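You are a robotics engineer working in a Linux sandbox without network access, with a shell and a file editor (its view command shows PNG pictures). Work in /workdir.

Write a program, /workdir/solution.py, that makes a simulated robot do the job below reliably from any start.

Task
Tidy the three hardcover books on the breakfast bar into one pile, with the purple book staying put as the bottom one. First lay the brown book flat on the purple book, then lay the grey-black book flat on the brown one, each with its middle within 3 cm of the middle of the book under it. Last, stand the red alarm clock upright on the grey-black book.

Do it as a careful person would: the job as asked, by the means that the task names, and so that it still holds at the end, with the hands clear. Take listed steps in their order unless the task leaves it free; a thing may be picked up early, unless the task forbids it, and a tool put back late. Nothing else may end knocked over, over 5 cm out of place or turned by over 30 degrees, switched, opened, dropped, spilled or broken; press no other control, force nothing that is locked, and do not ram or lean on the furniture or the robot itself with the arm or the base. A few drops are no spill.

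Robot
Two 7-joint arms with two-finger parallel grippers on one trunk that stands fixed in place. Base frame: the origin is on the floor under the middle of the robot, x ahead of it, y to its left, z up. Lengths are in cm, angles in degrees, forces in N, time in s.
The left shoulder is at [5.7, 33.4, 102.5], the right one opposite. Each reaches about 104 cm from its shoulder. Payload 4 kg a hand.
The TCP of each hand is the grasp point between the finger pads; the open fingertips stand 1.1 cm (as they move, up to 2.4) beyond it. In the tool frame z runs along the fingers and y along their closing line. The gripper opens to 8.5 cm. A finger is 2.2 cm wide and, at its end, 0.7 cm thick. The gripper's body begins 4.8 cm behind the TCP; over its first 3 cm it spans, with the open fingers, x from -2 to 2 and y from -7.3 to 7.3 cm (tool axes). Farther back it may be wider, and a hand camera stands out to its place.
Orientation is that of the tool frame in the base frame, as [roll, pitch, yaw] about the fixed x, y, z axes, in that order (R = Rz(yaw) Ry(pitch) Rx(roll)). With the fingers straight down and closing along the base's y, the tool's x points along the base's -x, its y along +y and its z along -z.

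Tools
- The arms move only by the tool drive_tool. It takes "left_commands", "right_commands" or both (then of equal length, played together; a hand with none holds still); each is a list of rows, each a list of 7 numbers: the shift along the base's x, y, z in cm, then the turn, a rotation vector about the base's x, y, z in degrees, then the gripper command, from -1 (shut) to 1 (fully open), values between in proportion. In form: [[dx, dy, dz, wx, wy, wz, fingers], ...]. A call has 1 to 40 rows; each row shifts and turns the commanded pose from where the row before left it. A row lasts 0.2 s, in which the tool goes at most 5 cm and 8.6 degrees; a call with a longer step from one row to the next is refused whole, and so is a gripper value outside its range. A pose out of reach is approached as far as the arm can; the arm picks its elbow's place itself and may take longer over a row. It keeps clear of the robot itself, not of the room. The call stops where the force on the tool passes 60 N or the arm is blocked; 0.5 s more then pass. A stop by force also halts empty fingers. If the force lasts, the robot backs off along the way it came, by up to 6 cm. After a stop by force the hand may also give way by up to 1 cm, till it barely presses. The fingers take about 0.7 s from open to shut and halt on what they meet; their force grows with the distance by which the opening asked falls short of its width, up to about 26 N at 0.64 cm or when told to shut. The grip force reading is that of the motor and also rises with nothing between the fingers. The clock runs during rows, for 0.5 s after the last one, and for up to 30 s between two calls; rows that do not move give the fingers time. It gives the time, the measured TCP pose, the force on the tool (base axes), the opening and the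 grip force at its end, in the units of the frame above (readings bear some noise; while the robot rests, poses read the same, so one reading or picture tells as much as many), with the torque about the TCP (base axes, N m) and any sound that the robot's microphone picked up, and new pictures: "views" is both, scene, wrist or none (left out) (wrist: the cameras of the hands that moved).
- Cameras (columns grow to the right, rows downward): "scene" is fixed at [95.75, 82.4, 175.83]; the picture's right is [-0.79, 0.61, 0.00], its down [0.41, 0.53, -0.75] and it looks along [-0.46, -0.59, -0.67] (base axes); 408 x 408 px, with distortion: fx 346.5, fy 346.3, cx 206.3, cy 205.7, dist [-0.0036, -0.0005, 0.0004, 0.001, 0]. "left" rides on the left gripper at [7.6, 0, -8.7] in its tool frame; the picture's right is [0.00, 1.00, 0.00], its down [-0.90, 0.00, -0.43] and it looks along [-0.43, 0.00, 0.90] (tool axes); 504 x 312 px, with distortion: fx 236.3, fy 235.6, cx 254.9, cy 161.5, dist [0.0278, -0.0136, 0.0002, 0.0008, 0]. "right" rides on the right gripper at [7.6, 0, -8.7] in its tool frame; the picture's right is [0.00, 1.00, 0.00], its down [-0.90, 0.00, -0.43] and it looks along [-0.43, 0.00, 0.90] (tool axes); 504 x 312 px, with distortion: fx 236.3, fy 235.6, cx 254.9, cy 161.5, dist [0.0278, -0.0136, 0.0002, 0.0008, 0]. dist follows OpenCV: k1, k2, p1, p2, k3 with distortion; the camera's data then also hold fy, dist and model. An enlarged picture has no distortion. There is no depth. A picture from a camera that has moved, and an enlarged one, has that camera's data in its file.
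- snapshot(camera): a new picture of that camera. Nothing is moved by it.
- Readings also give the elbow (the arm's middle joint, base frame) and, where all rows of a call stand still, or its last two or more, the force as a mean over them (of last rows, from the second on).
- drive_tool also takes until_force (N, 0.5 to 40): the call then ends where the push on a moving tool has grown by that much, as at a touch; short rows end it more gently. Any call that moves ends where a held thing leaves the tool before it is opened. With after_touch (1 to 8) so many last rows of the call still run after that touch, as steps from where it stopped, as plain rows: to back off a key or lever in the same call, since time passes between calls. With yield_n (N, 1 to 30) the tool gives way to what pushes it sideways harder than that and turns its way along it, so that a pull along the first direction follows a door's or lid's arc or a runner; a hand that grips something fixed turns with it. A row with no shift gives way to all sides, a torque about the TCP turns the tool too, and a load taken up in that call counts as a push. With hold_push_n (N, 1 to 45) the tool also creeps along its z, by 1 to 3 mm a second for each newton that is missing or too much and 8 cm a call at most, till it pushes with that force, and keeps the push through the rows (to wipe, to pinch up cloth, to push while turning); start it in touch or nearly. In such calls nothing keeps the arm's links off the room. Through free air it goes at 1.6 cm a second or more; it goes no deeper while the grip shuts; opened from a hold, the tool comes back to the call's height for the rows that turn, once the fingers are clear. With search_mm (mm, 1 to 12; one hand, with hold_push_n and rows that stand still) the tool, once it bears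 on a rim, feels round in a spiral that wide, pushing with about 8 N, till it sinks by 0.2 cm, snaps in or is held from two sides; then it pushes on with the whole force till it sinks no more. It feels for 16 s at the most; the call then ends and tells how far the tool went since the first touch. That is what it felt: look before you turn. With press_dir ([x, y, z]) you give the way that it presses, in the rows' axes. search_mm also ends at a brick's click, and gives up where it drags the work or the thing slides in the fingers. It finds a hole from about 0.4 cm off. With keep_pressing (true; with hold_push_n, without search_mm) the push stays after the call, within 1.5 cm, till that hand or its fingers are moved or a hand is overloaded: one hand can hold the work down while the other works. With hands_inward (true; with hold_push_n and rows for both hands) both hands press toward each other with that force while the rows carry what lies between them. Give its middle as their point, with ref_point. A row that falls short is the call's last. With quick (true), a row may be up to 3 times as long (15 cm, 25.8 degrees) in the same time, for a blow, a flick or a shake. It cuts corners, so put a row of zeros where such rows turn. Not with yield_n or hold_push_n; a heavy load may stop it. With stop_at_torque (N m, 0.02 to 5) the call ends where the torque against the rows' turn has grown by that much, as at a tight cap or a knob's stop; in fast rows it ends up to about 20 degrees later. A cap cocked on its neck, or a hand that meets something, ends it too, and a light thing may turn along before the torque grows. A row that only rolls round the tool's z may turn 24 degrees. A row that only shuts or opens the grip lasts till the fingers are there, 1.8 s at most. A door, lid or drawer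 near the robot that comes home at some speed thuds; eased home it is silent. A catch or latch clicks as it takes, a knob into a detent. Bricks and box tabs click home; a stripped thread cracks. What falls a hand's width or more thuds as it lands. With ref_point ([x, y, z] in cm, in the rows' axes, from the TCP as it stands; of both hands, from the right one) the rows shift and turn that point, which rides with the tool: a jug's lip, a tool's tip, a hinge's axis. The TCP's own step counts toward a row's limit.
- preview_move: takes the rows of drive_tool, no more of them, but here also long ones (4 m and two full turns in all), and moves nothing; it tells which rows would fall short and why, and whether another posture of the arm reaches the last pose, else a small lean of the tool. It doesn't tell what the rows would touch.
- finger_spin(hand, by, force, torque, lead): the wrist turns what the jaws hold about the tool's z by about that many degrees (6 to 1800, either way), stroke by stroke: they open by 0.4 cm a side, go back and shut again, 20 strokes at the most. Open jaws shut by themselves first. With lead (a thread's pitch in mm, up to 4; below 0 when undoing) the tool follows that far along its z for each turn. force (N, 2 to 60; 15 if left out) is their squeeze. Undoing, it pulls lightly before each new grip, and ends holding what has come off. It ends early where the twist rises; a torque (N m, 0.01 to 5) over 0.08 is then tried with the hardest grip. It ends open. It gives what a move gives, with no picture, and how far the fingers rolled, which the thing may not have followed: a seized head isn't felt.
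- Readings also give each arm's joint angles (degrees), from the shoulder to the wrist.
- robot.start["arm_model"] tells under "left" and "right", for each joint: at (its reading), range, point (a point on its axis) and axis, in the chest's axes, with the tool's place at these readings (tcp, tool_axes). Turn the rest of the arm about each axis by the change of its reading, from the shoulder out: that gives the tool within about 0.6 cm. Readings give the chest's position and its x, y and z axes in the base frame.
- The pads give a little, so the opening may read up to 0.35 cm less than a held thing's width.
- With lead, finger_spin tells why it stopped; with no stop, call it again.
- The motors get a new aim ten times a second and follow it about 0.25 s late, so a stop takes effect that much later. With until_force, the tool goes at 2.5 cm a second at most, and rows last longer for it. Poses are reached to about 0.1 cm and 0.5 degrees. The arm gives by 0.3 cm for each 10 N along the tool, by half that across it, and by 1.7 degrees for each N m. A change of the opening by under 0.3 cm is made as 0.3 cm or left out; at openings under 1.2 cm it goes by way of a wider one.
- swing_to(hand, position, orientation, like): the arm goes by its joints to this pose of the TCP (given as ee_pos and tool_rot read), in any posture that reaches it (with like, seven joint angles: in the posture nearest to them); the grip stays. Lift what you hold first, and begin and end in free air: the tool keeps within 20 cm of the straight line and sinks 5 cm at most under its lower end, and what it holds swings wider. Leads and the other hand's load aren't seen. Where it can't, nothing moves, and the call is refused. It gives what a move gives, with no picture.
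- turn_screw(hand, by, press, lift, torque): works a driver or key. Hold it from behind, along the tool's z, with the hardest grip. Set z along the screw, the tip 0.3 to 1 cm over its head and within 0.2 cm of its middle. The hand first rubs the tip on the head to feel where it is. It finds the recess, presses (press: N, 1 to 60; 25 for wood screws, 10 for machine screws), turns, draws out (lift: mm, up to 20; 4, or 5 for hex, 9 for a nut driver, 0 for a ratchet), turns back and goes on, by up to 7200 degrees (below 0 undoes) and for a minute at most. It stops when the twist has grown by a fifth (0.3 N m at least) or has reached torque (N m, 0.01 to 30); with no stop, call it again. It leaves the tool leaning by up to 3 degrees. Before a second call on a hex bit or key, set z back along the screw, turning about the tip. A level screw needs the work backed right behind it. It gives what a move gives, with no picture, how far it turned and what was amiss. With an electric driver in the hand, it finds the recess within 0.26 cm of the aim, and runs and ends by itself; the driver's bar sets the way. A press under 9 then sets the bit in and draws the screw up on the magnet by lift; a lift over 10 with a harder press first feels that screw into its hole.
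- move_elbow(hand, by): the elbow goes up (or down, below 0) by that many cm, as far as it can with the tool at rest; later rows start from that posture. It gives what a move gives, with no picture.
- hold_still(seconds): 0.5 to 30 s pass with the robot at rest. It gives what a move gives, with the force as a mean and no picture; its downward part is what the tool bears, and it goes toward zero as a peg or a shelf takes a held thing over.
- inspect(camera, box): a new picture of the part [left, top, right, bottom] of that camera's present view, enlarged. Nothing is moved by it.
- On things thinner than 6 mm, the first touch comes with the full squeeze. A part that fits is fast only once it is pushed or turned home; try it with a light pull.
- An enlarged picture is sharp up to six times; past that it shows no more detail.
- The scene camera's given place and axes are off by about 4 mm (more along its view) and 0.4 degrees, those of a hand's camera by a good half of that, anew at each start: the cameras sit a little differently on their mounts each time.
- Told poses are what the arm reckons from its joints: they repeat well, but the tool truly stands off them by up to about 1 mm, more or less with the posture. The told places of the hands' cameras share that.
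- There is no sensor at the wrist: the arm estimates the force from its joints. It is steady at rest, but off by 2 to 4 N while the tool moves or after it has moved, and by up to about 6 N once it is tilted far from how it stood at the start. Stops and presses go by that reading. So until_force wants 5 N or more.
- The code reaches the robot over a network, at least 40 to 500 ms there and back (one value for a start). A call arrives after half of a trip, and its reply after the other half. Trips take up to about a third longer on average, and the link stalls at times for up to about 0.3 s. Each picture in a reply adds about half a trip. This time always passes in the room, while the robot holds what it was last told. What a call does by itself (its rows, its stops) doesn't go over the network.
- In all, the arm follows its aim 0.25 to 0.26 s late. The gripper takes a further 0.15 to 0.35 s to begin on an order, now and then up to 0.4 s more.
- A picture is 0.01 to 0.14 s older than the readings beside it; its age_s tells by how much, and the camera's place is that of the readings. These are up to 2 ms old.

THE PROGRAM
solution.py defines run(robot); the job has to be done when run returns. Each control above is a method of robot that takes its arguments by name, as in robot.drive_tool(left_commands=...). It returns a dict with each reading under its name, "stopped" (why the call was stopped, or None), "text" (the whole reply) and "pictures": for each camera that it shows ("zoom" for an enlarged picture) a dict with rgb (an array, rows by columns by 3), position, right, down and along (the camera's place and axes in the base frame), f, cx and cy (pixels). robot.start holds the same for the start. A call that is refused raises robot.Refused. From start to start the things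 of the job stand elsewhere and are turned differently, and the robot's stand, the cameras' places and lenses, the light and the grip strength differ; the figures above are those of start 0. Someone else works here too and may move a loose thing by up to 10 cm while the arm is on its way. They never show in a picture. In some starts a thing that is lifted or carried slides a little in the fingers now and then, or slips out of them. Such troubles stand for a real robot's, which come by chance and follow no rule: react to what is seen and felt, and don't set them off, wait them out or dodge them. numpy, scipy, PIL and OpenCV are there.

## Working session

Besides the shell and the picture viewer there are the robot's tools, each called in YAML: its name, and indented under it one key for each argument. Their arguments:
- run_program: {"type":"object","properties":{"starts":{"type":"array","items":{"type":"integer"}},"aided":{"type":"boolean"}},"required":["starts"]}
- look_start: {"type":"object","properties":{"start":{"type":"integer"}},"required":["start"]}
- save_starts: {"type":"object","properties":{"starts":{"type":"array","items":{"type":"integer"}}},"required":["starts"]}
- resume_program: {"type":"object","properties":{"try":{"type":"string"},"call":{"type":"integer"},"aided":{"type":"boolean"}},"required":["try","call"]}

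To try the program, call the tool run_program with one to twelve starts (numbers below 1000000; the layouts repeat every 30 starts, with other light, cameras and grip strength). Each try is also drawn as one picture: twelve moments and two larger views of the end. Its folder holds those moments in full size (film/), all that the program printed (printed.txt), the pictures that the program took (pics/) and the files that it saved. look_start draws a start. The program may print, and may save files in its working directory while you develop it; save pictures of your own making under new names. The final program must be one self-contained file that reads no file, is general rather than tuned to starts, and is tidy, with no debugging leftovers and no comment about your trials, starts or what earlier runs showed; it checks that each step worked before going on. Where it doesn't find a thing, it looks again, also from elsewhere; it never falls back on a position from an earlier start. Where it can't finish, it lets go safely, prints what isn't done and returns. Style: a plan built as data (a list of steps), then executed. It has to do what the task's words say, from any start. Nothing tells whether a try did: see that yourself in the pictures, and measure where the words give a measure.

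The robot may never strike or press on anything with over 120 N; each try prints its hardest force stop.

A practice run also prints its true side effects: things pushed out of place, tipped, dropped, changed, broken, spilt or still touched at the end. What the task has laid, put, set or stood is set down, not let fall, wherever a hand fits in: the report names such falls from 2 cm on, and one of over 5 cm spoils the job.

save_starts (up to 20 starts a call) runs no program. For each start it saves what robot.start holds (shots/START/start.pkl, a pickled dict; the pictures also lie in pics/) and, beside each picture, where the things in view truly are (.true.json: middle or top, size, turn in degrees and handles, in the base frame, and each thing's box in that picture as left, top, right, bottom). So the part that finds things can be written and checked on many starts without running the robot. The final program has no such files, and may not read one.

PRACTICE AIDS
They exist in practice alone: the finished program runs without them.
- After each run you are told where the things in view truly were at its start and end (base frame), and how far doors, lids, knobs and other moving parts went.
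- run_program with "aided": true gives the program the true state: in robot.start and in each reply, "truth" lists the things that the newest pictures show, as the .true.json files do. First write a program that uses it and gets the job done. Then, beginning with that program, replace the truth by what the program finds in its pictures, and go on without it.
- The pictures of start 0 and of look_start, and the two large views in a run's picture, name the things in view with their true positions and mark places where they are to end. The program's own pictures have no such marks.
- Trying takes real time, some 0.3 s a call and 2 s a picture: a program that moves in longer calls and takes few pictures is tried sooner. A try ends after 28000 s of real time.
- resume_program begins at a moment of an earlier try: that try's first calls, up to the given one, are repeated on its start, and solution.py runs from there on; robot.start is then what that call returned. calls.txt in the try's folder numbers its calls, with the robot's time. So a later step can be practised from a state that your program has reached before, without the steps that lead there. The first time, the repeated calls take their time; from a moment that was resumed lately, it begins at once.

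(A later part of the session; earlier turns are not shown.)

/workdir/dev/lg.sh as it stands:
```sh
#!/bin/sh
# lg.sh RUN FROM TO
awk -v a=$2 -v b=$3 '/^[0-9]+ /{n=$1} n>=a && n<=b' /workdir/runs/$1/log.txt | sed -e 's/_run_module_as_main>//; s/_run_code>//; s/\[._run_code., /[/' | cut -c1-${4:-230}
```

View /workdir/runs/024_start18/z.png

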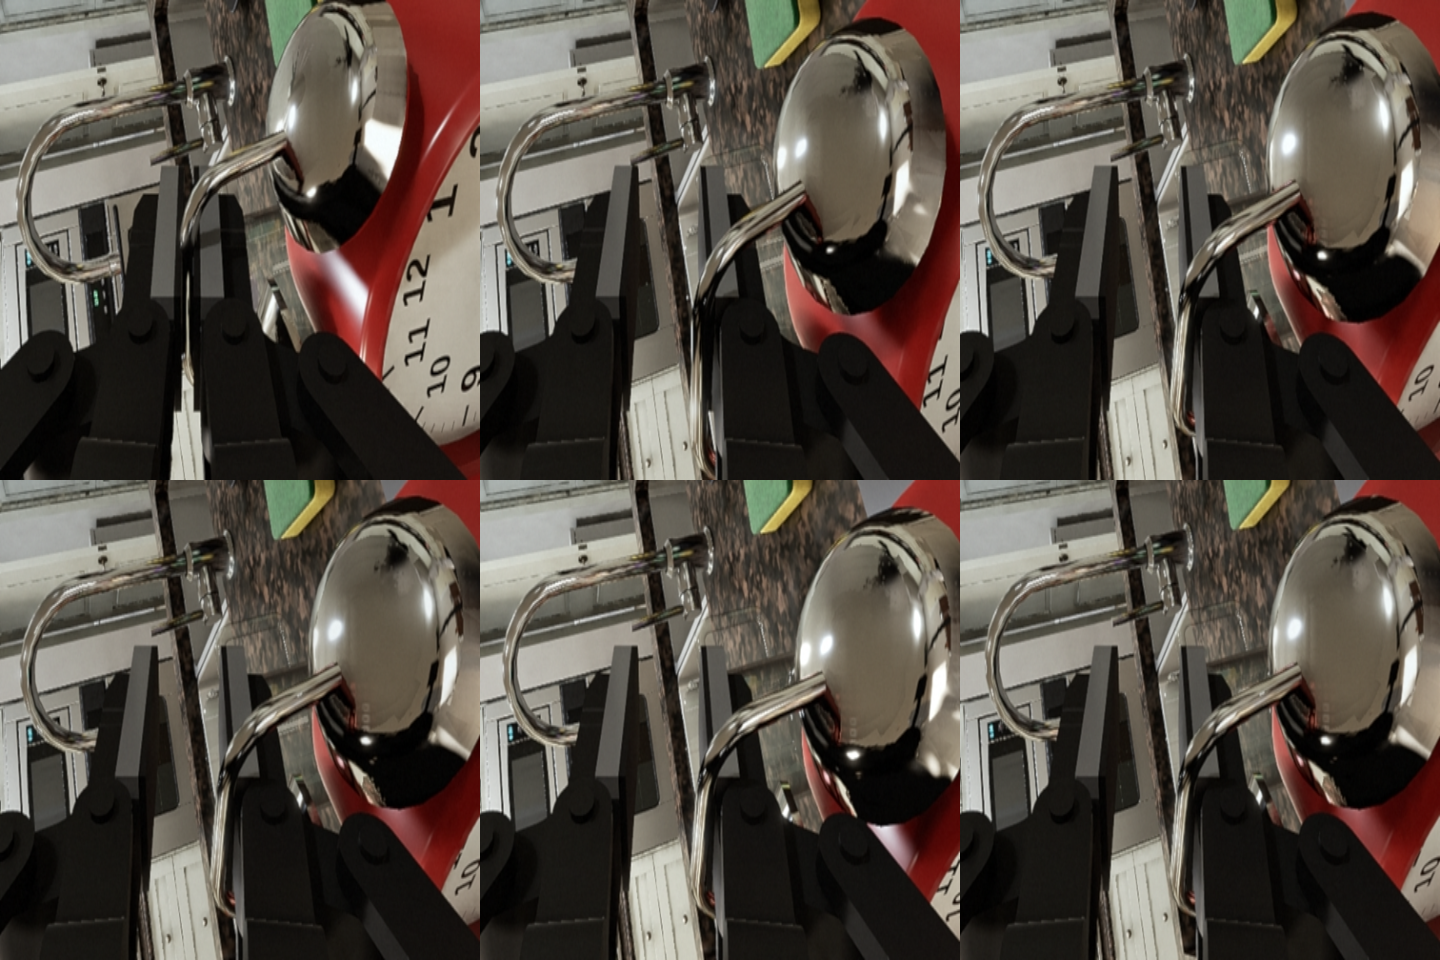

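```bash
cd /workdir; cat runs/024_start18/printed.txt; sh dev/lg.sh 023_start18 92 112 260
```

```text
down [66.13, 7.95, 116.19] [0.0, 2.3, 2.5] 0.32 ([65.9, 8.3, 108.8], -139.0, 3, [100.9, 116.7])
open [66.12, 7.94, 116.19] [0.3, 1.8, 2.4] 1.8 ([65.4, 8.9, 108.6], -138.0, 4, [100.7, 116.4])
back [65.54, 8.53, 116.42] [0.2, 1.5, -1.1] 1.8 ([64.7, 9.3, 108.6], -149.0, 2, [100.8, 116.4])
back [64.97, 9.25, 116.7] [0.1, 2.3, 1.4] 1.84 ([63.9, 10.4, 108.9], -149.0, 1, [101.2, 116.7])
back [64.4, 9.91, 117.03] [1.1, 2.2, -0.9] 1.84 ([63.1, 11.4, 109.3], -149.0, 5, [101.4, 117.2])
back [63.79, 10.61, 117.36] [1.4, 2.1, -0.6] 1.84 ([62.8, 11.6, 109.6], -149.0, 0, [101.8, 117.3])
92 t=149.5 stand_clock>move left n=7 p=[74.23, 25.15, 115.58] r=[180.0, -49.9, -49.3] F=[1.0, 2.0, 3.4] gap=8.52 q=[-29, 37, -38, 62, -20, 56, 60] 
93 snap left ['stand_clock', 'view'] 
      clock True [81.57 16.76 91.5 ] [-138.55    0.59    1.  ] err (array([ 0.17, -0.04,  0.1 ]), -2)
94 t=152.8 stand_clock>move left n=12 p=[73.64, 25.69, 110.59] r=[-108.0, -0.1, -138.8] F=[2.0, 3.4, 0.9] gap=1.8 q=[-54, 61, -80, 86, 2, 23, 153] 
95 snap left ['stand_clock', 'view'] 
      clock True [81.89 16.45 91.5 ] [-136.02    0.65    1.  ] err (array([ 0.49, -0.35,  0.1 ]), 1)
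      clock True [81.64 16.69 91.5 ] [-137.61    0.58    1.  ] err (array([ 0.24, -0.11,  0.1 ]), -1)
96 t=155.5 stand_clock>move left n=3 p=[78.75, 19.97, 108.2] r=[-108.0, -0.2, -138.7] F=[1.9, 3.0, 1.7] gap=1.8 q=[-42, 64, -75, 80, 4, 19, 151] 
97 snap left ['stand_clock', 'view'] 
      clock True [81.75 16.38 91.5 ] [-136.11    0.66    1.  ] err (array([ 0.35, -0.42,  0.1 ]), 1)
      clock True [81.73 16.52 91.5 ] [-138.05    0.59    1.  ] err (array([ 0.33, -0.28,  0.1 ]), -1)
98 t=157.3 stand_clock>move left n=1 p=[79.12, 19.41, 108.09] r=[-108.0, -0.2, -138.7] F=[1.5, 2.1, 2.2] gap=1.8 q=[-41, 64, -75, 79, 4, 19, 151] 
99 t=158.7 stand_clock>take_handle>move left n=4 p=[81.3, 16.98, 106.94] r=[-108.0, -0.2, -138.7] F=[0.5, 2.2, 1.3] gap=1.8 q=[-36, 65, -73, 75, 5, 18, 150] 
100 t=160.4 stand_clock>take_handle>open_to left n=4 p=[81.31, 16.97, 106.86] r=[-108.0, -0.2, -138.7] F=[3.1, 1.8, 3.0] gap=0.32 q=[-36, 65, -73, 75, 5, 18, 150] 
101 snap right ['stand_clock', 'view'] TRUTH clock=[81.3, 17.1, 99.5] yaw-137.0 tilt1 z[91.7, 107.3]
      book grey-black False [ 66.44   7.55 101.  ] [-0.9  0.   0. ] err [0.04 0.45 0.  ]
102 t=162.8 stand_clock>move left n=8 p=[81.34, 16.94, 117.81] r=[-107.9, 0.2, -138.7] F=[1.9, 2.6, -1.9] gap=0.32 q=[-34, 55, -72, 66, 1, 29, 144] 
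103 t=166.5 stand_clock>move left n=12 p=[66.16, 7.88, 117.71] r=[-108.2, -0.1, -140.2] F=[1.9, 2.7, -1.3] gap=0.32 q=[-42, 42, -79, 98, -2, 7, 136] 
104 t=168.6 stand_clock>set_down>feel left n=8 p=[66.18, 7.92, 116.22] r=[-108.3, -0.1, -140.2] F=[2.1, 2.7, 2.2] gap=0.32 q=[-42, 44, -78, 99, -1, 5, 137] STOP  the force on the tool changed by as much as 
105 t=169.8 stand_clock>set_down>feel left n=3 p=[66.14, 7.94, 116.21] r=[-108.2, 0.0, -140.2] F=[0.0, 2.3, 2.5] gap=0.32 q=[-42, 44, -79, 99, -1, 5, 137] STOP  the force on the tool changed by as much as 
106 t=171.5 stand_clock>open_to left n=4 p=[66.17, 7.85, 116.2] r=[-108.2, 0.0, -140.1] F=[1.6, 4.3, 3.4] gap=1.8 q=[-42, 44, -78, 99, -1, 5, 136] 
107 t=173.5 stand_clock>move left n=7 p=[61.82, 13.0, 118.28] r=[-108.1, 0.0, -140.1] F=[1.5, 3.7, -1.3] gap=1.84 q=[-56, 43, -89, 105, -1, 9, 136] 
108 t=175.2 stand_back left n=6 p=[57.0, 18.79, 123.79] r=[-108.2, 0.0, -140.1] F=[1.5, 1.7, -0.5] gap=1.84 q=[-74, 41, -102, 104, -3, 22, 136] 
109 t=183.2 views_from>take_posts>swing left n=0 p=[46.28, 35.93, 127.01] r=[-179.6, -29.9, -0.2] F=[-0.6, 3.0, -0.3] gap=1.8 q=[6, -7, 10, 79, -1, 78, 4] 
110 t=184.6 survey>views_from>take_posts left n=4 p=[58.25, 27.98, 123.93] r=[-179.9, -30.2, 0.1] F=[-0.7, 2.5, -1.8] gap=8.52 q=[12, 8, 5, 70, 3, 72, -7] 
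110 t=184.6 survey>views_from>take_posts right n=4 p=[58.12, -12.07, 123.92] r=[179.9, -30.0, -0.3] F=[-3.1, -0.8, -0.9] gap=8.52 q=[31, 16, 2, 59, 14, 78, -29] 
111 snap left ['survey', 'views_from', 'view'] TRUTH clock=[56.0, 19.7, 120.7] yaw-40.0 tilt38 z[111.7, 129.7]
112 snap right ['survey', 'views_from', 'view'] 
      clock False [ 66.44   7.55 101.  ] [-138.05    0.59    1.  ] err (array([ 10.44, -12.15, -11.9 ]), -98)
      book grey-black True [ 66.51   7.47 101.  ] [-0.8  0.   0. ] err [0.11 0.37 0.  ]
      book brown True [66.64  7.6  97.8 ] [-1.  0.  0.] err [0.14 0.   0.  ]
      book purple True [66.53  7.98 94.4 ] [-0.4  0.   0. ] err [ 0.03  0.38 -0.05]
```

```bash
cd /workdir; for r in runs/023_* runs/020_*; do echo "== $r"; grep -A14 'stand_clock>take_handle>open_to' $r/log.txt | grep -E 'take_handle>open_to|set_down|stand_clock>open_to|stand_clock>move|TRUTH' | cut -c1-250 | tail -8; done
```

```text
== runs/023_start13
100 snap right ['stand_clock', 'view'] TRUTH clock=[83.8, -1.2, 99.5] yaw-155.0 tilt4 z[91.4, 107.5]
101 t=170.6 stand_clock>move left n=8 p=[84.03, -0.68, 117.73] r=[-108.3, 0.2, -141.9] F=[-3.6, -0.1, -3.4] gap=0.35 q=[-12, 60, -73, 52, 27, 28, 122] 
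102 t=174.0 stand_clock>move left n=14 p=[66.4, 7.88, 117.68] r=[-108.4, 0.3, -140.1] F=[-4.2, -1.1, -2.6] gap=0.35 q=[-42, 44, -82, 97, 23, 8, 113] 
103 t=176.2 stand_clock>set_down>feel left n=8 p=[66.5, 7.89, 116.16] r=[-108.3, 0.4, -140.1] F=[-3.9, -0.7, 0.4] gap=0.35 q=[-42, 45, -80, 99, 24, 6, 113] STOP  the force on the tool changed by as much as 
104 t=177.6 stand_clock>set_down>feel left n=3 p=[66.49, 7.86, 116.16] r=[-108.0, 0.5, -140.0] F=[-4.1, -1.1, 0.9] gap=0.35 q=[-42, 45, -80, 99, 24, 5, 113] STOP  the force on the tool changed by as much as 
105 t=179.4 stand_clock>open_to left n=4 p=[66.5, 7.9, 116.16] r=[-108.3, 0.1, -140.0] F=[-3.4, -2.6, 1.5] gap=1.81 q=[-42, 45, -80, 99, 24, 6, 113] 
106 t=181.4 stand_clock>move left n=7 p=[62.16, 13.0, 118.34] r=[-108.3, 0.1, -140.0] F=[-4.6, -1.1, 0.0] gap=1.81 q=[-55, 46, -92, 104, 24, 11, 113] 
110 snap left ['survey', 'views_from', 'view'] TRUTH clock=[65.9, 7.6, 108.6] yaw-152.0 tilt4 z[100.7, 116.4]
== runs/023_start14
142 snap right ['stand_clock', 'view'] TRUTH clock=[76.7, -7.9, 99.5] yaw-167.0 tilt4 z[91.4, 107.5]
143 t=246.4 stand_clock>move left n=8 p=[77.26, -7.83, 117.76] r=[-107.8, -0.2, -157.1] F=[-3.7, -2.3, -2.4] gap=0.36 q=[-8, 59, -66, 51, -1, 36, 146] 
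144 t=249.9 stand_clock>move left n=14 p=[60.7, 2.71, 117.84] r=[-107.9, -0.2, -155.6] F=[-2.1, -3.8, -4.9] gap=0.36 q=[-40, 48, -84, 95, -8, 18, 149] 
145 t=252.1 stand_clock>set_down>feel left n=8 p=[60.75, 2.69, 116.24] r=[-107.8, -0.2, -155.1] F=[-0.8, -0.1, -1.3] gap=0.36 q=[-40, 49, -84, 97, -7, 16, 150] STOP  the force on the tool changed by as much as 
146 t=253.4 stand_clock>set_down>feel left n=3 p=[60.74, 2.71, 116.24] r=[-107.8, -0.2, -155.1] F=[-0.9, 0.0, -0.6] gap=0.36 q=[-40, 49, -84, 97, -6, 16, 149] STOP  the force on the tool changed by as much as 
147 t=255.3 stand_clock>open_to left n=4 p=[60.73, 2.7, 116.24] r=[-107.8, -0.2, -155.1] F=[-1.3, -1.0, -1.0] gap=1.82 q=[-40, 49, -84, 97, -6, 16, 149] 
148 t=258.1 stand_clock>move left n=7 p=[57.99, 8.65, 118.34] r=[-107.8, -0.2, -155.1] F=[-2.3, -2.0, 0.4] gap=1.82 q=[-52, 49, -91, 100, -6, 22, 149] 
152 snap left ['survey', 'views_from', 'view'] TRUTH clock=[60.0, 3.0, 108.6] yaw-160.0 tilt4 z[100.7, 116.4]
== runs/023_start15
135 snap right ['stand_clock', 'view'] TRUTH clock=[80.6, -13.4, 99.1] yaw50.0 tilt3 z[91.3, 107.0]
136 t=214.0 stand_clock>move left n=8 p=[79.86, -13.18, 117.7] r=[-107.9, 0.3, -131.6] F=[0.6, 2.2, -7.1] gap=0.36 q=[5, 51, -54, 61, 72, 16, 55] 
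137 t=218.2 stand_clock>move left n=14 p=[66.4, 2.95, 117.66] r=[-108.1, 0.4, -130.3] F=[0.5, 0.3, -6.3] gap=0.36 q=[1, 18, -20, 102, 65, -19, 39] 
138 t=220.0 stand_clock>set_down>feel left n=8 p=[66.5, 2.97, 116.7] r=[-107.7, 0.5, -130.3] F=[-0.6, 0.5, -1.9] gap=0.36 q=[3, 19, -18, 103, 60, -21, 44] STOP  the force on the tool changed by as much as 
139 t=221.2 stand_clock>set_down>feel left n=4 p=[66.49, 2.96, 116.69] r=[-107.3, 0.5, -130.3] F=[-1.0, 2.1, -1.7] gap=0.36 q=[3, 19, -17, 104, 58, -22, 46] STOP  the force on the tool changed by as much as 
140 t=223.0 stand_clock>open_to left n=4 p=[66.49, 2.96, 116.71] r=[-108.0, 0.4, -130.3] F=[-0.9, 3.1, -1.7] gap=1.8 q=[2, 19, -18, 103, 61, -20, 43] 
141 t=225.2 stand_clock>move left n=8 p=[61.36, 7.26, 118.79] r=[-108.0, 0.4, -130.3] F=[0.1, -1.1, -4.1] gap=1.8 q=[-5, 10, -19, 111, 71, -25, 33] 
145 snap left ['survey', 'views_from', 'view'] TRUTH clock=[67.9, 2.1, 108.6] yaw50.0 tilt4 z[100.7, 116.4]
== runs/023_start16
141 snap left ['stand_clock', 'view'] TRUTH clock=[86.9, 9.4, 99.2] yaw128.0 tilt3 z[91.3, 107.0]
142 t=245.7 stand_clock>move right n=8 p=[86.61, 9.05, 117.57] r=[108.3, 0.1, 124.4] F=[0.9, -1.1, -3.3] gap=0.34 q=[33, 47, 23, 51, 109, -22, -31] 
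143 t=249.0 stand_clock>move right n=13 p=[71.78, -2.65, 117.64] r=[108.2, 0.1, 124.8] F=[1.2, 0.4, -4.5] gap=0.34 q=[24, 22, 9, 95, 66, -21, 28] 
144 t=250.9 stand_clock>set_down>feel right n=8 p=[71.78, -2.56, 116.57] r=[108.0, 0.1, 124.8] F=[1.8, -1.6, -1.7] gap=0.34 q=[25, 23, 10, 96, 61, -22, 33] STOP  the force on the tool changed by as much as 
145 t=252.3 stand_clock>set_down>feel right n=4 p=[71.76, -2.65, 116.58] r=[108.0, 0.0, 124.8] F=[2.1, -0.5, -0.6] gap=0.34 q=[25, 23, 10, 96, 62, -22, 33] STOP  the force on the tool changed by as much as 
146 t=254.1 stand_clock>open_to right n=4 p=[71.77, -2.64, 116.58] r=[108.1, 0.0, 124.8] F=[1.8, -1.3, -0.8] gap=1.79 q=[25, 23, 10, 96, 62, -22, 33] 
147 t=256.4 stand_clock>move right n=8 p=[66.33, -6.52, 118.69] r=[108.1, 0.1, 124.8] F=[1.7, -0.5, -2.5] gap=1.79 q=[22, 13, 9, 105, 66, -23, 31] 
151 snap left ['survey', 'views_from', 'view'] TRUTH clock=[73.2, -1.3, 108.6] yaw129.0 tilt4 z[100.7, 116.4]
== runs/023_start17
99 t=172.3 stand_clock>take_handle>open_to left n=4 p=[82.5, -11.05, 107.03] r=[-107.6, 0.1, -110.4] F=[-1.4, 1.5, 4.9] gap=0.35 q=[63, 62, 68, 70, 61, -21, -22] 
100 snap right ['stand_clock', 'view'] TRUTH clock=[83.1, -11.2, 99.1] yaw70.0 tilt3 z[91.3, 107.0]
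101 t=175.6 stand_clock>move left n=8 p=[82.5, -11.07, 117.76] r=[-107.8, 0.1, -110.4] F=[-1.2, 2.9, -2.0] gap=0.35 q=[61, 55, 70, 60, 96, -24, -55] 
102 t=178.8 stand_clock>move left n=13 p=[66.12, -2.18, 117.71] r=[-107.8, 0.0, -110.0] F=[-1.0, 1.3, -1.9] gap=0.35 q=[88, 37, 81, 102, 63, -22, -5] 
103 t=180.9 stand_clock>set_down>feel left n=8 p=[66.14, -2.29, 116.53] r=[-107.6, -0.1, -110.0] F=[-1.5, 2.9, 1.2] gap=0.35 q=[88, 40, 83, 103, 59, -25, -4] STOP  the force on the tool changed by as much as 
104 t=182.2 stand_clock>set_down>feel left n=4 p=[66.14, -2.28, 116.53] r=[-107.6, -0.2, -110.0] F=[-1.1, 2.8, 1.5] gap=0.35 q=[88, 40, 83, 103, 59, -25, -4] STOP  the force on the tool changed by as much as 
105 t=184.0 stand_clock>open_to left n=4 p=[66.07, -2.25, 116.51] r=[-107.9, 0.1, -110.0] F=[-1.5, 3.1, 1.2] gap=1.8 q=[88, 40, 82, 103, 60, -24, -4] 
106 t=186.1 stand_clock>move left n=7 p=[59.81, 0.02, 118.7] r=[-107.9, 0.1, -110.0] F=[-1.5, 1.0, 0.4] gap=1.8 q=[103, 33, 92, 111, 63, -20, 0] 
== runs/023_start18
101 snap right ['stand_clock', 'view'] TRUTH clock=[81.3, 17.1, 99.5] yaw-137.0 tilt1 z[91.7, 107.3]
102 t=162.8 stand_clock>move left n=8 p=[81.34, 16.94, 117.81] r=[-107.9, 0.2, -138.7] F=[1.9, 2.6, -1.9] gap=0.32 q=[-34, 55, -72, 66, 1, 29, 144] 
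103 t=166.5 stand_clock>move left n=12 p=[66.16, 7.88, 117.71] r=[-108.2, -0.1, -140.2] F=[1.9, 2.7, -1.3] gap=0.32 q=[-42, 42, -79, 98, -2, 7, 136] 
104 t=168.6 stand_clock>set_down>feel left n=8 p=[66.18, 7.92, 116.22] r=[-108.3, -0.1, -140.2] F=[2.1, 2.7, 2.2] gap=0.32 q=[-42, 44, -78, 99, -1, 5, 137] STOP  the force on the tool changed by as much as 
105 t=169.8 stand_clock>set_down>feel left n=3 p=[66.14, 7.94, 116.21] r=[-108.2, 0.0, -140.2] F=[0.0, 2.3, 2.5] gap=0.32 q=[-42, 44, -79, 99, -1, 5, 137] STOP  the force on the tool changed by as much as 
106 t=171.5 stand_clock>open_to left n=4 p=[66.17, 7.85, 116.2] r=[-108.2, 0.0, -140.1] F=[1.6, 4.3, 3.4] gap=1.8 q=[-42, 44, -78, 99, -1, 5, 136] 
107 t=173.5 stand_clock>move left n=7 p=[61.82, 13.0, 118.28] r=[-108.1, 0.0, -140.1] F=[1.5, 3.7, -1.3] gap=1.84 q=[-56, 43, -89, 105, -1, 9, 136] 
111 snap left ['survey', 'views_from', 'view'] TRUTH clock=[56.0, 19.7, 120.7] yaw-40.0 tilt38 z[111.7, 129.7]
== runs/023_start19
167 snap left ['stand_clock', 'view'] TRUTH clock=[88.8, -1.7, 99.2] yaw139.0 tilt3 z[91.2, 107.1]
168 t=376.5 stand_clock>move right n=8 p=[88.26, -2.31, 117.61] r=[107.3, 0.3, 128.5] F=[-3.5, -3.0, -5.4] gap=0.4 q=[-11, 58, -67, 55, 52, 19, 91] 
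169 t=380.3 stand_clock>move right n=13 p=[71.49, 7.11, 117.7] r=[107.1, 0.2, 130.0] F=[-4.0, -2.3, -4.0] gap=0.4 q=[12, 29, -22, 87, 40, -7, 63] 
170 t=382.7 stand_clock>set_down>feel right n=8 p=[71.5, 7.17, 116.48] r=[107.1, 0.3, 130.1] F=[-4.5, -1.7, -0.5] gap=0.4 q=[14, 30, -19, 88, 39, -10, 64] STOP  the force on the tool changed by as much as 
171 t=384.6 stand_clock>set_down>feel right n=4 p=[71.51, 7.16, 116.48] r=[107.0, 0.3, 130.2] F=[-5.2, -1.4, 0.5] gap=0.4 q=[14, 30, -19, 88, 39, -10, 64] STOP  the force on the tool changed by as much as 
172 t=386.8 stand_clock>open_to right n=4 p=[71.5, 7.17, 116.5] r=[107.3, 0.2, 129.7] F=[-4.9, -1.7, -0.7] gap=1.81 q=[14, 29, -18, 88, 38, -10, 64] 
173 t=389.4 stand_clock>move right n=8 p=[66.38, 2.91, 118.57] r=[107.3, 0.2, 129.7] F=[-2.7, -1.1, -1.1] gap=1.81 q=[6, 21, -24, 98, 41, -11, 61] 
177 snap left ['survey', 'views_from', 'view'] TRUTH clock=[72.0, 8.3, 108.6] yaw140.0 tilt4 z[100.7, 116.4]
== runs/023_start2
117 snap right ['stand_clock', 'view'] TRUTH clock=[84.7, -4.7, 99.1] yaw50.0 tilt3 z[91.2, 107.0]
118 t=206.5 stand_clock>move left n=8 p=[84.37, -4.2, 117.73] r=[-107.8, -0.2, -131.4] F=[-2.4, -0.4, -1.2] gap=0.4 q=[-6, 55, -63, 58, 54, 17, 83] 
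119 t=209.7 stand_clock>move left n=13 p=[66.88, 3.12, 117.73] r=[-108.0, 0.0, -130.4] F=[-1.9, -1.4, -0.3] gap=0.36 q=[-19, 25, -49, 101, 47, -9, 65] 
120 t=211.7 stand_clock>set_down>feel left n=8 p=[66.95, 3.09, 116.58] r=[-108.0, -0.1, -130.4] F=[-1.6, -1.0, 3.1] gap=0.36 q=[-17, 25, -45, 102, 46, -11, 66] STOP  the force on the tool changed by as much as 
121 t=213.1 stand_clock>set_down>feel left n=4 p=[66.91, 3.07, 116.58] r=[-107.2, 0.1, -130.5] F=[-1.7, -1.5, 2.2] gap=0.36 q=[-16, 24, -43, 103, 45, -13, 67] STOP  the force on the tool changed by as much as 
122 t=215.0 stand_clock>open_to left n=4 p=[66.96, 3.1, 116.58] r=[-107.8, -0.1, -130.1] F=[-1.8, -0.1, 2.3] gap=1.79 q=[-16, 24, -44, 102, 44, -12, 66] 
123 t=217.2 stand_clock>move left n=8 p=[61.77, 7.34, 118.7] r=[-107.8, 0.0, -130.0] F=[-1.5, 0.1, 1.9] gap=1.79 q=[-38, 19, -63, 110, 56, -12, 56] 
127 snap left ['survey', 'views_from', 'view'] TRUTH clock=[68.2, 2.1, 108.6] yaw51.0 tilt4 z[100.7, 116.4]
== runs/023_start30
== runs/023_start34
100 snap right ['stand_clock', 'view'] TRUTH clock=[76.0, 6.7, 99.5] yaw-128.0 tilt2 z[91.7, 107.3]
101 t=178.0 stand_clock>move left n=8 p=[76.51, 6.49, 117.73] r=[-107.9, -0.1, -126.0] F=[-2.0, 2.2, -2.2] gap=0.32 q=[-20, 36, -52, 86, 16, 0, 103] 
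102 t=181.3 stand_clock>move left n=12 p=[61.99, -2.11, 117.77] r=[-108.1, 0.1, -124.8] F=[0.2, 0.4, 0.4] gap=0.32 q=[8, 15, -27, 107, -8, -12, 104] 
103 t=183.9 stand_clock>set_down>feel left n=8 p=[62.01, -2.18, 116.14] r=[-107.8, 0.1, -124.8] F=[-0.9, -0.6, 1.4] gap=0.32 q=[9, 17, -26, 109, -7, -16, 104] STOP  the force on the tool changed by as much as 
104 t=185.4 stand_clock>set_down>feel left n=3 p=[61.99, -2.09, 116.12] r=[-108.3, -0.1, -124.8] F=[-1.1, -0.1, 2.5] gap=0.32 q=[9, 17, -27, 108, -6, -15, 103] STOP  the force on the tool changed by as much as 
105 t=187.6 stand_clock>open_to left n=4 p=[62.0, -2.19, 116.11] r=[-108.3, -0.1, -124.8] F=[-1.3, -0.3, 2.0] gap=1.8 q=[9, 17, -26, 108, -7, -15, 104] 
106 t=190.1 stand_clock>move left n=8 p=[56.5, 1.65, 118.34] r=[-108.2, -0.1, -124.8] F=[-2.1, -0.1, 0.7] gap=1.8 q=[-7, 7, -39, 116, 6, -13, 89] 
110 snap left ['survey', 'views_from', 'view'] TRUTH clock=[61.0, -1.5, 108.6] yaw-126.0 tilt4 z[100.7, 116.4]
== runs/023_start35
100 snap left ['stand_clock', 'view'] TRUTH clock=[75.8, -10.3, 99.1] yaw163.0 tilt3 z[91.2, 107.0]
101 t=164.9 stand_clock>move right n=8 p=[75.51, -11.3, 117.64] r=[107.7, -0.4, 162.7] F=[-2.9, -1.1, -3.3] gap=0.41 q=[-28, 64, -80, 52, 1, 56, 156] 
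102 t=168.7 stand_clock>move right n=16 p=[61.14, 7.59, 117.62] r=[108.0, -0.3, 160.2] F=[-2.2, -1.0, -3.8] gap=0.41 q=[-24, 49, -78, 87, -2, 17, 142] 
103 t=170.3 stand_clock>set_down>feel right n=8 p=[61.17, 7.66, 116.77] r=[107.6, -0.4, 160.3] F=[-3.2, -0.4, 0.5] gap=0.41 q=[-24, 50, -78, 88, -1, 16, 143] STOP  the force on the tool changed by as much as 
104 t=171.6 stand_clock>set_down>feel right n=5 p=[61.13, 7.64, 116.75] r=[107.7, -0.3, 160.3] F=[-2.9, -0.7, 0.7] gap=0.41 q=[-24, 50, -78, 88, -1, 16, 143] STOP  the force on the tool changed by as much as 
105 t=173.4 stand_clock>open_to right n=4 p=[61.13, 7.64, 116.75] r=[107.7, -0.3, 160.2] F=[-3.0, -1.0, 0.3] gap=1.8 q=[-24, 50, -78, 88, -1, 16, 143] 
106 t=175.3 stand_clock>move right n=7 p=[58.75, 1.41, 118.92] r=[107.7, -0.2, 160.3] F=[-1.7, -0.9, -1.7] gap=1.8 q=[-35, 49, -86, 93, -1, 20, 143] 
110 snap left ['survey', 'views_from', 'view'] TRUTH clock=[61.4, 9.9, 108.6] yaw162.0 tilt4 z[100.7, 116.4]
== runs/023_start6
138 t=252.5 stand_clock>take_handle>open_to left n=4 p=[81.51, 19.3, 107.05] r=[-107.8, 0.4, -68.4] F=[1.1, -1.1, 1.8] gap=0.48 q=[43, 44, 28, 83, 84, 31, -30] 
139 snap right ['stand_clock', 'view'] TRUTH clock=[82.1, 19.8, 99.1] yaw121.0 tilt3 z[91.3, 107.0]
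140 t=255.3 stand_clock>move left n=8 p=[81.5, 19.33, 117.7] r=[-107.9, 0.0, -68.3] F=[2.1, -4.4, -2.2] gap=0.48 q=[38, 36, 21, 74, 70, 37, -5] 
141 t=258.6 stand_clock>move left n=13 p=[67.01, 6.66, 117.77] r=[-108.0, 0.0, -70.1] F=[4.0, -3.1, -3.7] gap=0.48 q=[59, 29, 19, 84, 73, 55, -14] 
142 t=260.7 stand_clock>set_down>feel left n=8 p=[67.11, 6.65, 116.61] r=[-107.9, 0.0, -70.1] F=[2.5, -4.0, 1.0] gap=0.48 q=[60, 30, 19, 85, 74, 54, -17] STOP  the force on the tool changed by as much as 
143 t=262.1 stand_clock>set_down>feel left n=4 p=[67.1, 6.66, 116.61] r=[-107.9, -0.1, -70.1] F=[2.5, -4.7, 1.8] gap=0.48 q=[60, 30, 19, 85, 74, 54, -17] STOP  the force on the tool changed by as much as 
144 t=264.0 stand_clock>open_to left n=4 p=[67.09, 6.66, 116.61] r=[-107.9, -0.1, -70.1] F=[2.2, -4.4, 1.4] gap=1.79 q=[60, 30, 19, 85, 74, 54, -17] 
145 t=266.3 stand_clock>move left n=7 p=[60.84, 4.32, 118.75] r=[-107.9, -0.1, -70.2] F=[1.6, -1.0, -0.4] gap=1.79 q=[66, 26, 18, 88, 72, 63, -16] 
== runs/020_start10
== runs/020_start11
== runs/020_start2
== runs/020_start4
== runs/020_start5
== runs/020_start6
```

```bash
cd /workdir; sh dev/lg.sh 023_start30 0 60 240
```

```text
1 t=6.7 views_from>take_posts>swing left n=0 p=[41.99, 29.99, 126.98] r=[179.9, -38.1, 0.0] F=[0.3, 0.6, 1.2] gap=8.53 q=[8, -18, -1, 92, 5, 69, -9] 
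2 t=15.1 views_from>take_posts>swing right n=0 p=[42.05, -29.95, 126.98] r=[179.9, -37.8, 0.2] F=[-1.0, -1.3, -2.8] gap=8.53 q=[7, -18, -2, 91, 5, 69, -8] 
3 t=17.2 first_look>views_from>take_posts left n=4 p=[54.0, 22.07, 124.02] r=[179.9, -38.1, 0.0] F=[-0.4, 0.2, 1.4] gap=8.53 q=[9, 0, -11, 83, 14, 61, -23] 
3 t=17.2 first_look>views_from>take_posts right n=4 p=[53.87, -22.12, 124.07] r=[-179.9, -38.1, -0.3] F=[-1.4, 0.8, -2.2] gap=8.53 q=[8, 0, -12, 83, 14, 62, -24] 
4 snap left ['first_look', 'views_from', 'view'] TRUTH brown=[71.8, 34.5, 93.2] yaw-46.0 tilt90 z[91.5, 94.9] purple=[71.5, 7.6, 93.0] yaw0.0 tilt90 z[91.5, 94.4] grey-black=[71.0, -22.0, 93.1] yaw0.0 tilt90 z[91.5, 94.7] clock=[87.0, 17.7,
5 snap right ['first_look', 'views_from', 'view'] 
6 t=19.9 first_look>views_from>take_posts left n=4 p=[63.92, 27.92, 123.99] r=[179.8, -30.0, 0.0] F=[-0.6, -0.6, 1.3] gap=8.53 q=[2, 17, -7, 58, 6, 75, -8] 
6 t=19.9 first_look>views_from>take_posts right n=4 p=[63.82, -12.24, 124.02] r=[180.0, -30.3, -0.3] F=[-1.7, 0.3, -2.1] gap=8.53 q=[19, 25, -14, 47, 21, 82, -29] 
7 snap left ['first_look', 'views_from', 'view'] 
8 snap right ['first_look', 'views_from', 'view'] 
9 t=21.7 survey>views_from>take_posts left n=1 p=[63.37, 27.87, 124.0] r=[179.8, -30.0, 0.0] F=[1.1, 0.6, 1.4] gap=8.53 q=[2, 16, -7, 59, 6, 75, -8] 
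9 t=21.7 survey>views_from>take_posts right n=1 p=[63.26, -12.12, 123.96] r=[-180.0, -30.2, -0.3] F=[-1.2, -1.7, -1.5] gap=8.53 q=[20, 24, -14, 48, 21, 82, -29] 
10 snap left ['survey', 'views_from', 'view'] 
11 snap right ['survey', 'views_from', 'view'] 
      clock True [87.12 18.13 91.5 ] [51.17  0.72  1.  ] err (array([0.12, 0.43, 0.1 ]), 2)
      book grey-black True [ 71.48 -22.13  94.7 ] [-0.1  0.   0. ] err [ 0.48 -0.13  0.  ]
      book brown True [72.08 34.7  94.9 ] [1.1 0.  0. ] err [0.28 0.2  0.  ]
      book purple True [71.84  7.88 94.4 ] [0.2 0.  0. ] err [ 0.34  0.28 -0.05]
## Next: lay the brown book on the purple book
12 t=24.4 lay_book>move left n=1 p=[63.31, 24.02, 123.97] r=[-179.8, -29.8, 0.0] F=[0.4, 0.8, 1.8] gap=8.53 q=[8, 18, -7, 57, 10, 76, -14] 
13 t=28.7 lay_book>take_book>move right n=15 p=[55.86, 30.97, 93.28] r=[90.3, -0.3, 111.2] F=[-1.4, -1.2, -3.5] gap=5.84 q=[73, 67, 9, 78, 123, 62, -67] 
14 snap left ['lay_book', 'take_book', 'view'] 
      book brown True [71.89 34.71 94.9 ] [-0.  0.  0.] err [0.09 0.21 0.  ]
15 t=30.6 lay_book>take_book>move right n=2 p=[59.53, 32.73, 93.27] r=[90.1, -0.1, 110.2] F=[-3.4, -0.9, -3.3] gap=5.84 q=[70, 70, 9, 69, 121, 58, -62] 
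16 snap left ['lay_book', 'take_book', 'view'] 
      book brown True [71.9 34.7 94.9] [-0.  0.  0.] err [0.1 0.2 0. ]
17 t=33.0 lay_book>take_book>feel right n=8 p=[63.28, 34.08, 93.24] r=[90.1, -0.1, 110.2] F=[-2.9, -1.1, -3.5] gap=5.8 q=[68, 73, 10, 61, 120, 53, -58] 
18 t=35.0 lay_book>take_book>open_to right n=4 p=[63.24, 34.09, 93.17] r=[90.2, 0.0, 110.2] F=[-2.2, -0.6, -3.8] gap=3.36 q=[68, 73, 10, 61, 120, 53, -58] 
19 t=36.2 lay_book>take_book>move right n=3 p=[61.25, 34.12, 93.26] r=[90.4, -0.2, 110.1] F=[-0.7, 0.2, -5.6] gap=3.36 q=[69, 72, 9, 63, 120, 55, -58] 
20 t=38.0 lay_book>take_book>open_to right n=4 p=[61.27, 34.1, 93.45] r=[90.0, -0.3, 110.1] F=[-2.7, 0.1, -4.4] gap=5.84 q=[69, 72, 9, 63, 120, 55, -58] 
21 snap left ['lay_book', 'take_book', 'view'] TRUTH brown=[69.8, 34.5, 93.2] yaw-25.0 tilt90 z[91.5, 94.9]
      book brown True [69.89 34.72 94.9 ] [0. 0. 0.] err [0.09 0.22 0.  ]
22 t=39.8 lay_book>take_book>feel right n=5 p=[63.27, 34.44, 93.24] r=[90.0, -0.3, 110.1] F=[-2.0, -0.9, -3.3] gap=5.84 q=[68, 73, 10, 60, 120, 53, -57] 
23 t=42.5 lay_book>take_book>open_to right n=4 p=[63.23, 34.47, 93.16] r=[90.2, -0.2, 110.1] F=[-2.5, -0.2, -3.2] gap=3.36 q=[68, 73, 10, 60, 120, 53, -57] 
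24 t=44.4 bring_book>carry>move right n=4 p=[63.11, 34.22, 94.03] r=[92.7, 0.9, 110.3] F=[-2.7, -0.3, -8.5] gap=3.36 q=[67, 71, 9, 62, 118, 51, -54] STOP  the arm was blocked; the commanded pose is n
25 t=46.8 bring_book>carry>move right n=9 p=[63.16, 34.33, 95.45] r=[91.1, 1.9, 110.1] F=[-2.1, -0.2, -11.3] gap=3.36 q=[68, 70, 10, 61, 118, 51, -53] 
26 t=49.5 bring_book>carry>move right n=8 p=[63.14, 34.26, 95.06] r=[91.5, 2.1, 110.1] F=[-2.7, -0.9, -11.6] gap=3.36 q=[68, 70, 10, 61, 118, 51, -52] STOP  the arm was blocked; the commanded pose is n
## Trouble: the right hand did not get where it was sent
27 t=52.3 stand_back>set_down>feel right n=40 p=[63.18, 34.31, 93.16] r=[89.6, 0.5, 110.1] F=[-1.9, 0.7, -9.2] gap=3.36 q=[68, 74, 10, 60, 120, 54, -57] STOP  the force on the tool changed by as much as 
28 t=53.9 stand_back>set_down>feel right n=34 p=[63.2, 34.33, 93.05] r=[88.7, 0.6, 110.1] F=[-2.4, -0.3, -6.1] gap=3.36 q=[68, 74, 11, 60, 120, 54, -58] STOP  the force on the tool changed by as much as 
29 t=56.8 stand_back>open_to right n=4 p=[63.18, 34.33, 92.95] r=[89.7, 0.8, 110.1] F=[-2.2, 0.3, -3.7] gap=4.91 q=[68, 74, 10, 60, 120, 54, -57] 
30 t=58.4 stand_back right n=4 p=[56.33, 31.88, 93.12] r=[89.8, 0.8, 110.2] F=[-1.4, 0.1, -2.9] gap=4.91 q=[73, 68, 10, 74, 120, 61, -63] 
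31 t=62.1 stand_back right n=15 p=[63.39, -12.14, 123.91] r=[179.2, -30.0, -1.4] F=[-1.1, 1.3, -1.6] gap=4.91 q=[22, 25, -11, 47, 21, 83, -30] 
32 t=63.4 survey>views_from>take_posts left n=1 p=[63.29, 27.89, 123.98] r=[-179.9, -29.8, 0.0] F=[-0.2, -0.5, 1.5] gap=8.53 q=[3, 17, -7, 59, 6, 75, -8] 
32 t=63.4 survey>views_from>take_posts right n=1 p=[63.36, -12.09, 123.93] r=[179.1, -30.0, -1.4] F=[-1.2, 0.2, -1.5] gap=8.53 q=[22, 25, -11, 47, 21, 83, -30] 
33 snap left ['survey', 'views_from', 'view'] 
34 snap right ['survey', 'views_from', 'view'] 
      clock True [87.04 18.18 91.5 ] [51.88  0.72  1.  ] err (array([0.04, 0.48, 0.1 ]), 3)
      book grey-black True [ 71.47 -22.13  94.7 ] [0.2 0.  0. ] err [ 0.47 -0.13  0.  ]
      book brown True [69.94 34.57 94.9 ] [0.5 0.  0. ] err [0.14 0.17 0.  ]
      book purple True [71.83  7.88 94.4 ] [0.1 0.  0. ] err [ 0.33  0.28 -0.05]
## Next: lay the brown book on the purple book
35 t=64.9 lay_book>move left n=1 p=[63.33, 23.95, 123.99] r=[-179.8, -29.7, 0.0] F=[-1.1, 1.1, 0.3] gap=8.53 q=[8, 18, -7, 57, 10, 76, -14] 
36 t=68.8 lay_book>take_book>move right n=15 p=[55.71, 31.57, 93.11] r=[88.3, -1.1, 110.7] F=[-2.2, -1.1, -3.2] gap=5.8 q=[74, 69, 10, 76, 122, 63, -68] 
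37 snap left ['lay_book', 'take_book', 'view'] 
      book brown True [69.89 34.6  94.9 ] [0.1 0.  0. ] err [0.09 0.2  0.  ]
38 t=70.1 lay_book>take_book>move right n=2 p=[59.43, 33.03, 93.21] r=[88.3, -1.3, 110.3] F=[-1.9, 0.0, -2.7] gap=5.84 q=[71, 71, 11, 68, 121, 59, -64] 
39 snap left ['lay_book', 'take_book', 'view'] 
      book brown True [69.89 34.61 94.9 ] [0.1 0.  0. ] err [0.09 0.21 0.  ]
40 t=72.7 lay_book>take_book>feel right n=9 p=[63.29, 34.44, 93.12] r=[88.3, -1.3, 110.3] F=[-1.3, 0.5, -3.4] gap=5.8 q=[68, 74, 11, 59, 120, 54, -60] 
41 t=74.7 lay_book>take_book>open_to right n=4 p=[63.24, 34.45, 93.1] r=[88.8, -0.8, 110.3] F=[-1.6, 0.5, -3.7] gap=3.4 q=[68, 74, 11, 59, 120, 54, -59] 
42 t=76.6 bring_book>carry>move right n=4 p=[63.12, 34.21, 93.82] r=[91.6, 0.0, 110.3] F=[-2.0, 0.4, -7.9] gap=3.36 q=[68, 72, 10, 61, 119, 51, -56] STOP  the arm was blocked; the commanded pose is n
43 t=79.5 bring_book>carry>move right n=9 p=[63.11, 34.14, 94.63] r=[91.0, 2.2, 110.0] F=[-2.5, -0.3, -9.9] gap=3.36 q=[68, 71, 11, 61, 118, 52, -54] STOP  the arm was blocked; the commanded pose is n
## Trouble: the right hand did not get where it was sent
44 t=81.7 stand_back>set_down>feel right n=40 p=[63.15, 34.14, 93.36] r=[89.9, 1.1, 110.1] F=[-1.3, 0.3, -7.1] gap=3.36 q=[68, 73, 11, 61, 120, 53, -57] STOP  the force on the tool changed by as much as 
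45 t=83.0 stand_back>set_down>feel right n=36 p=[63.14, 34.1, 93.13] r=[89.4, 0.2, 110.1] F=[-2.0, -0.5, -6.8] gap=3.36 q=[68, 74, 11, 60, 120, 54, -58] STOP  the force on the tool changed by as much as 
46 t=84.9 stand_back>open_to right n=4 p=[63.18, 34.1, 93.26] r=[89.8, 0.9, 110.1] F=[-2.1, -0.1, -3.7] gap=4.91 q=[68, 73, 11, 61, 120, 53, -57] 
47 t=86.4 stand_back right n=4 p=[56.33, 31.62, 93.37] r=[89.9, 0.9, 110.1] F=[-1.9, 0.0, -3.6] gap=4.91 q=[74, 68, 10, 75, 120, 61, -64] 
48 t=90.0 stand_back right n=15 p=[63.35, -12.04, 124.09] r=[-180.0, -29.8, -1.8] F=[-1.2, 0.7, -1.5] gap=4.91 q=[22, 25, -11, 46, 20, 83, -30] 
49 t=91.3 survey>views_from>take_posts left n=1 p=[63.33, 27.92, 123.97] r=[-179.9, -29.8, 0.0] F=[0.1, 1.2, 1.7] gap=8.53 q=[3, 17, -6, 59, 6, 75, -8] 
49 t=91.3 survey>views_from>take_posts right n=1 p=[63.34, -12.13, 124.18] r=[179.7, -30.0, -1.7] F=[-1.9, 0.7, -1.5] gap=8.53 q=[22, 25, -10, 47, 20, 83, -30] 
50 snap left ['survey', 'views_from', 'view'] TRUTH brown=[69.7, 34.0, 93.2] yaw-23.0 tilt90 z[91.5, 94.9]
51 snap right ['survey', 'views_from', 'view'] 
      clock True [87.05 18.1  91.5 ] [51.33  0.72  1.  ] err (array([0.05, 0.4 , 0.1 ]), 2)
      book grey-black True [ 71.48 -22.13  94.7 ] [0.1 0.  0. ] err [ 0.48 -0.13  0.  ]
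      book brown True [69.83 34.19 94.9 ] [0.1 0.  0. ] err [0.13 0.19 0.  ]
      book purple True [71.82  7.88 94.4 ] [0. 0. 0.] err [ 0.32  0.28 -0.05]
## Next: lay the brown book on the purple book
52 t=93.0 lay_book>move left n=2 p=[63.3, 23.69, 123.99] r=[-179.8, -29.8, 0.0] F=[-1.4, 0.2, 2.0] gap=8.53 q=[8, 18, -7, 57, 10, 76, -14] 
53 t=97.4 lay_book>take_book>move right n=15 p=[55.74, 31.13, 93.43] r=[88.9, -1.4, 110.0] F=[-2.0, 0.4, -3.4] gap=5.84 q=[75, 68, 11, 76, 120, 62, -67] 
54 snap left ['lay_book', 'take_book', 'view'] 
      book brown True [69.78 34.19 94.9 ] [-0.5  0.   0. ] err [0.08 0.19 0.  ]
55 t=99.3 lay_book>take_book>move right n=2 p=[59.43, 32.64, 93.35] r=[88.8, -1.4, 109.7] F=[-2.1, -0.5, -4.3] gap=5.84 q=[72, 71, 11, 69, 120, 58, -64] 
56 snap left ['lay_book', 'take_book', 'view'] TRUTH brown=[78.8, 35.5, 93.2] yaw23.0 tilt90 z[91.5, 94.9]
      book brown True [78.85 35.72 94.9 ] [-2.4  0.   0. ] err [0.05 0.22 0.  ]
## Trouble: the brown book has been moved
57 t=100.7 stand_back right n=2 p=[56.06, 31.49, 93.39] r=[88.8, -1.4, 109.7] F=[-1.1, -0.1, -4.3] gap=5.84 q=[74, 69, 11, 75, 120, 62, -66] 
58 t=104.4 stand_back right n=15 p=[63.29, -12.2, 124.19] r=[179.4, -30.2, -1.3] F=[0.3, -0.5, -1.6] gap=5.84 q=[22, 24, -10, 47, 20, 83, -30] 
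59 t=105.4 survey>views_from>take_posts left n=2 p=[63.26, 27.85, 124.01] r=[-180.0, -29.8, 0.0] F=[0.4, 0.5, 0.0] gap=8.53 q=[3, 16, -6, 59, 6, 75, -8] 
59 t=105.4 survey>views_from>take_posts right n=2 p=[63.33, -12.23, 124.17] r=[179.4, -30.2, -1.4] F=[0.2, -0.3, -1.4] gap=8.53 q=[22, 24, -10, 47, 20, 83, -30] 
60 snap left ['survey', 'views_from', 'view'] 
```

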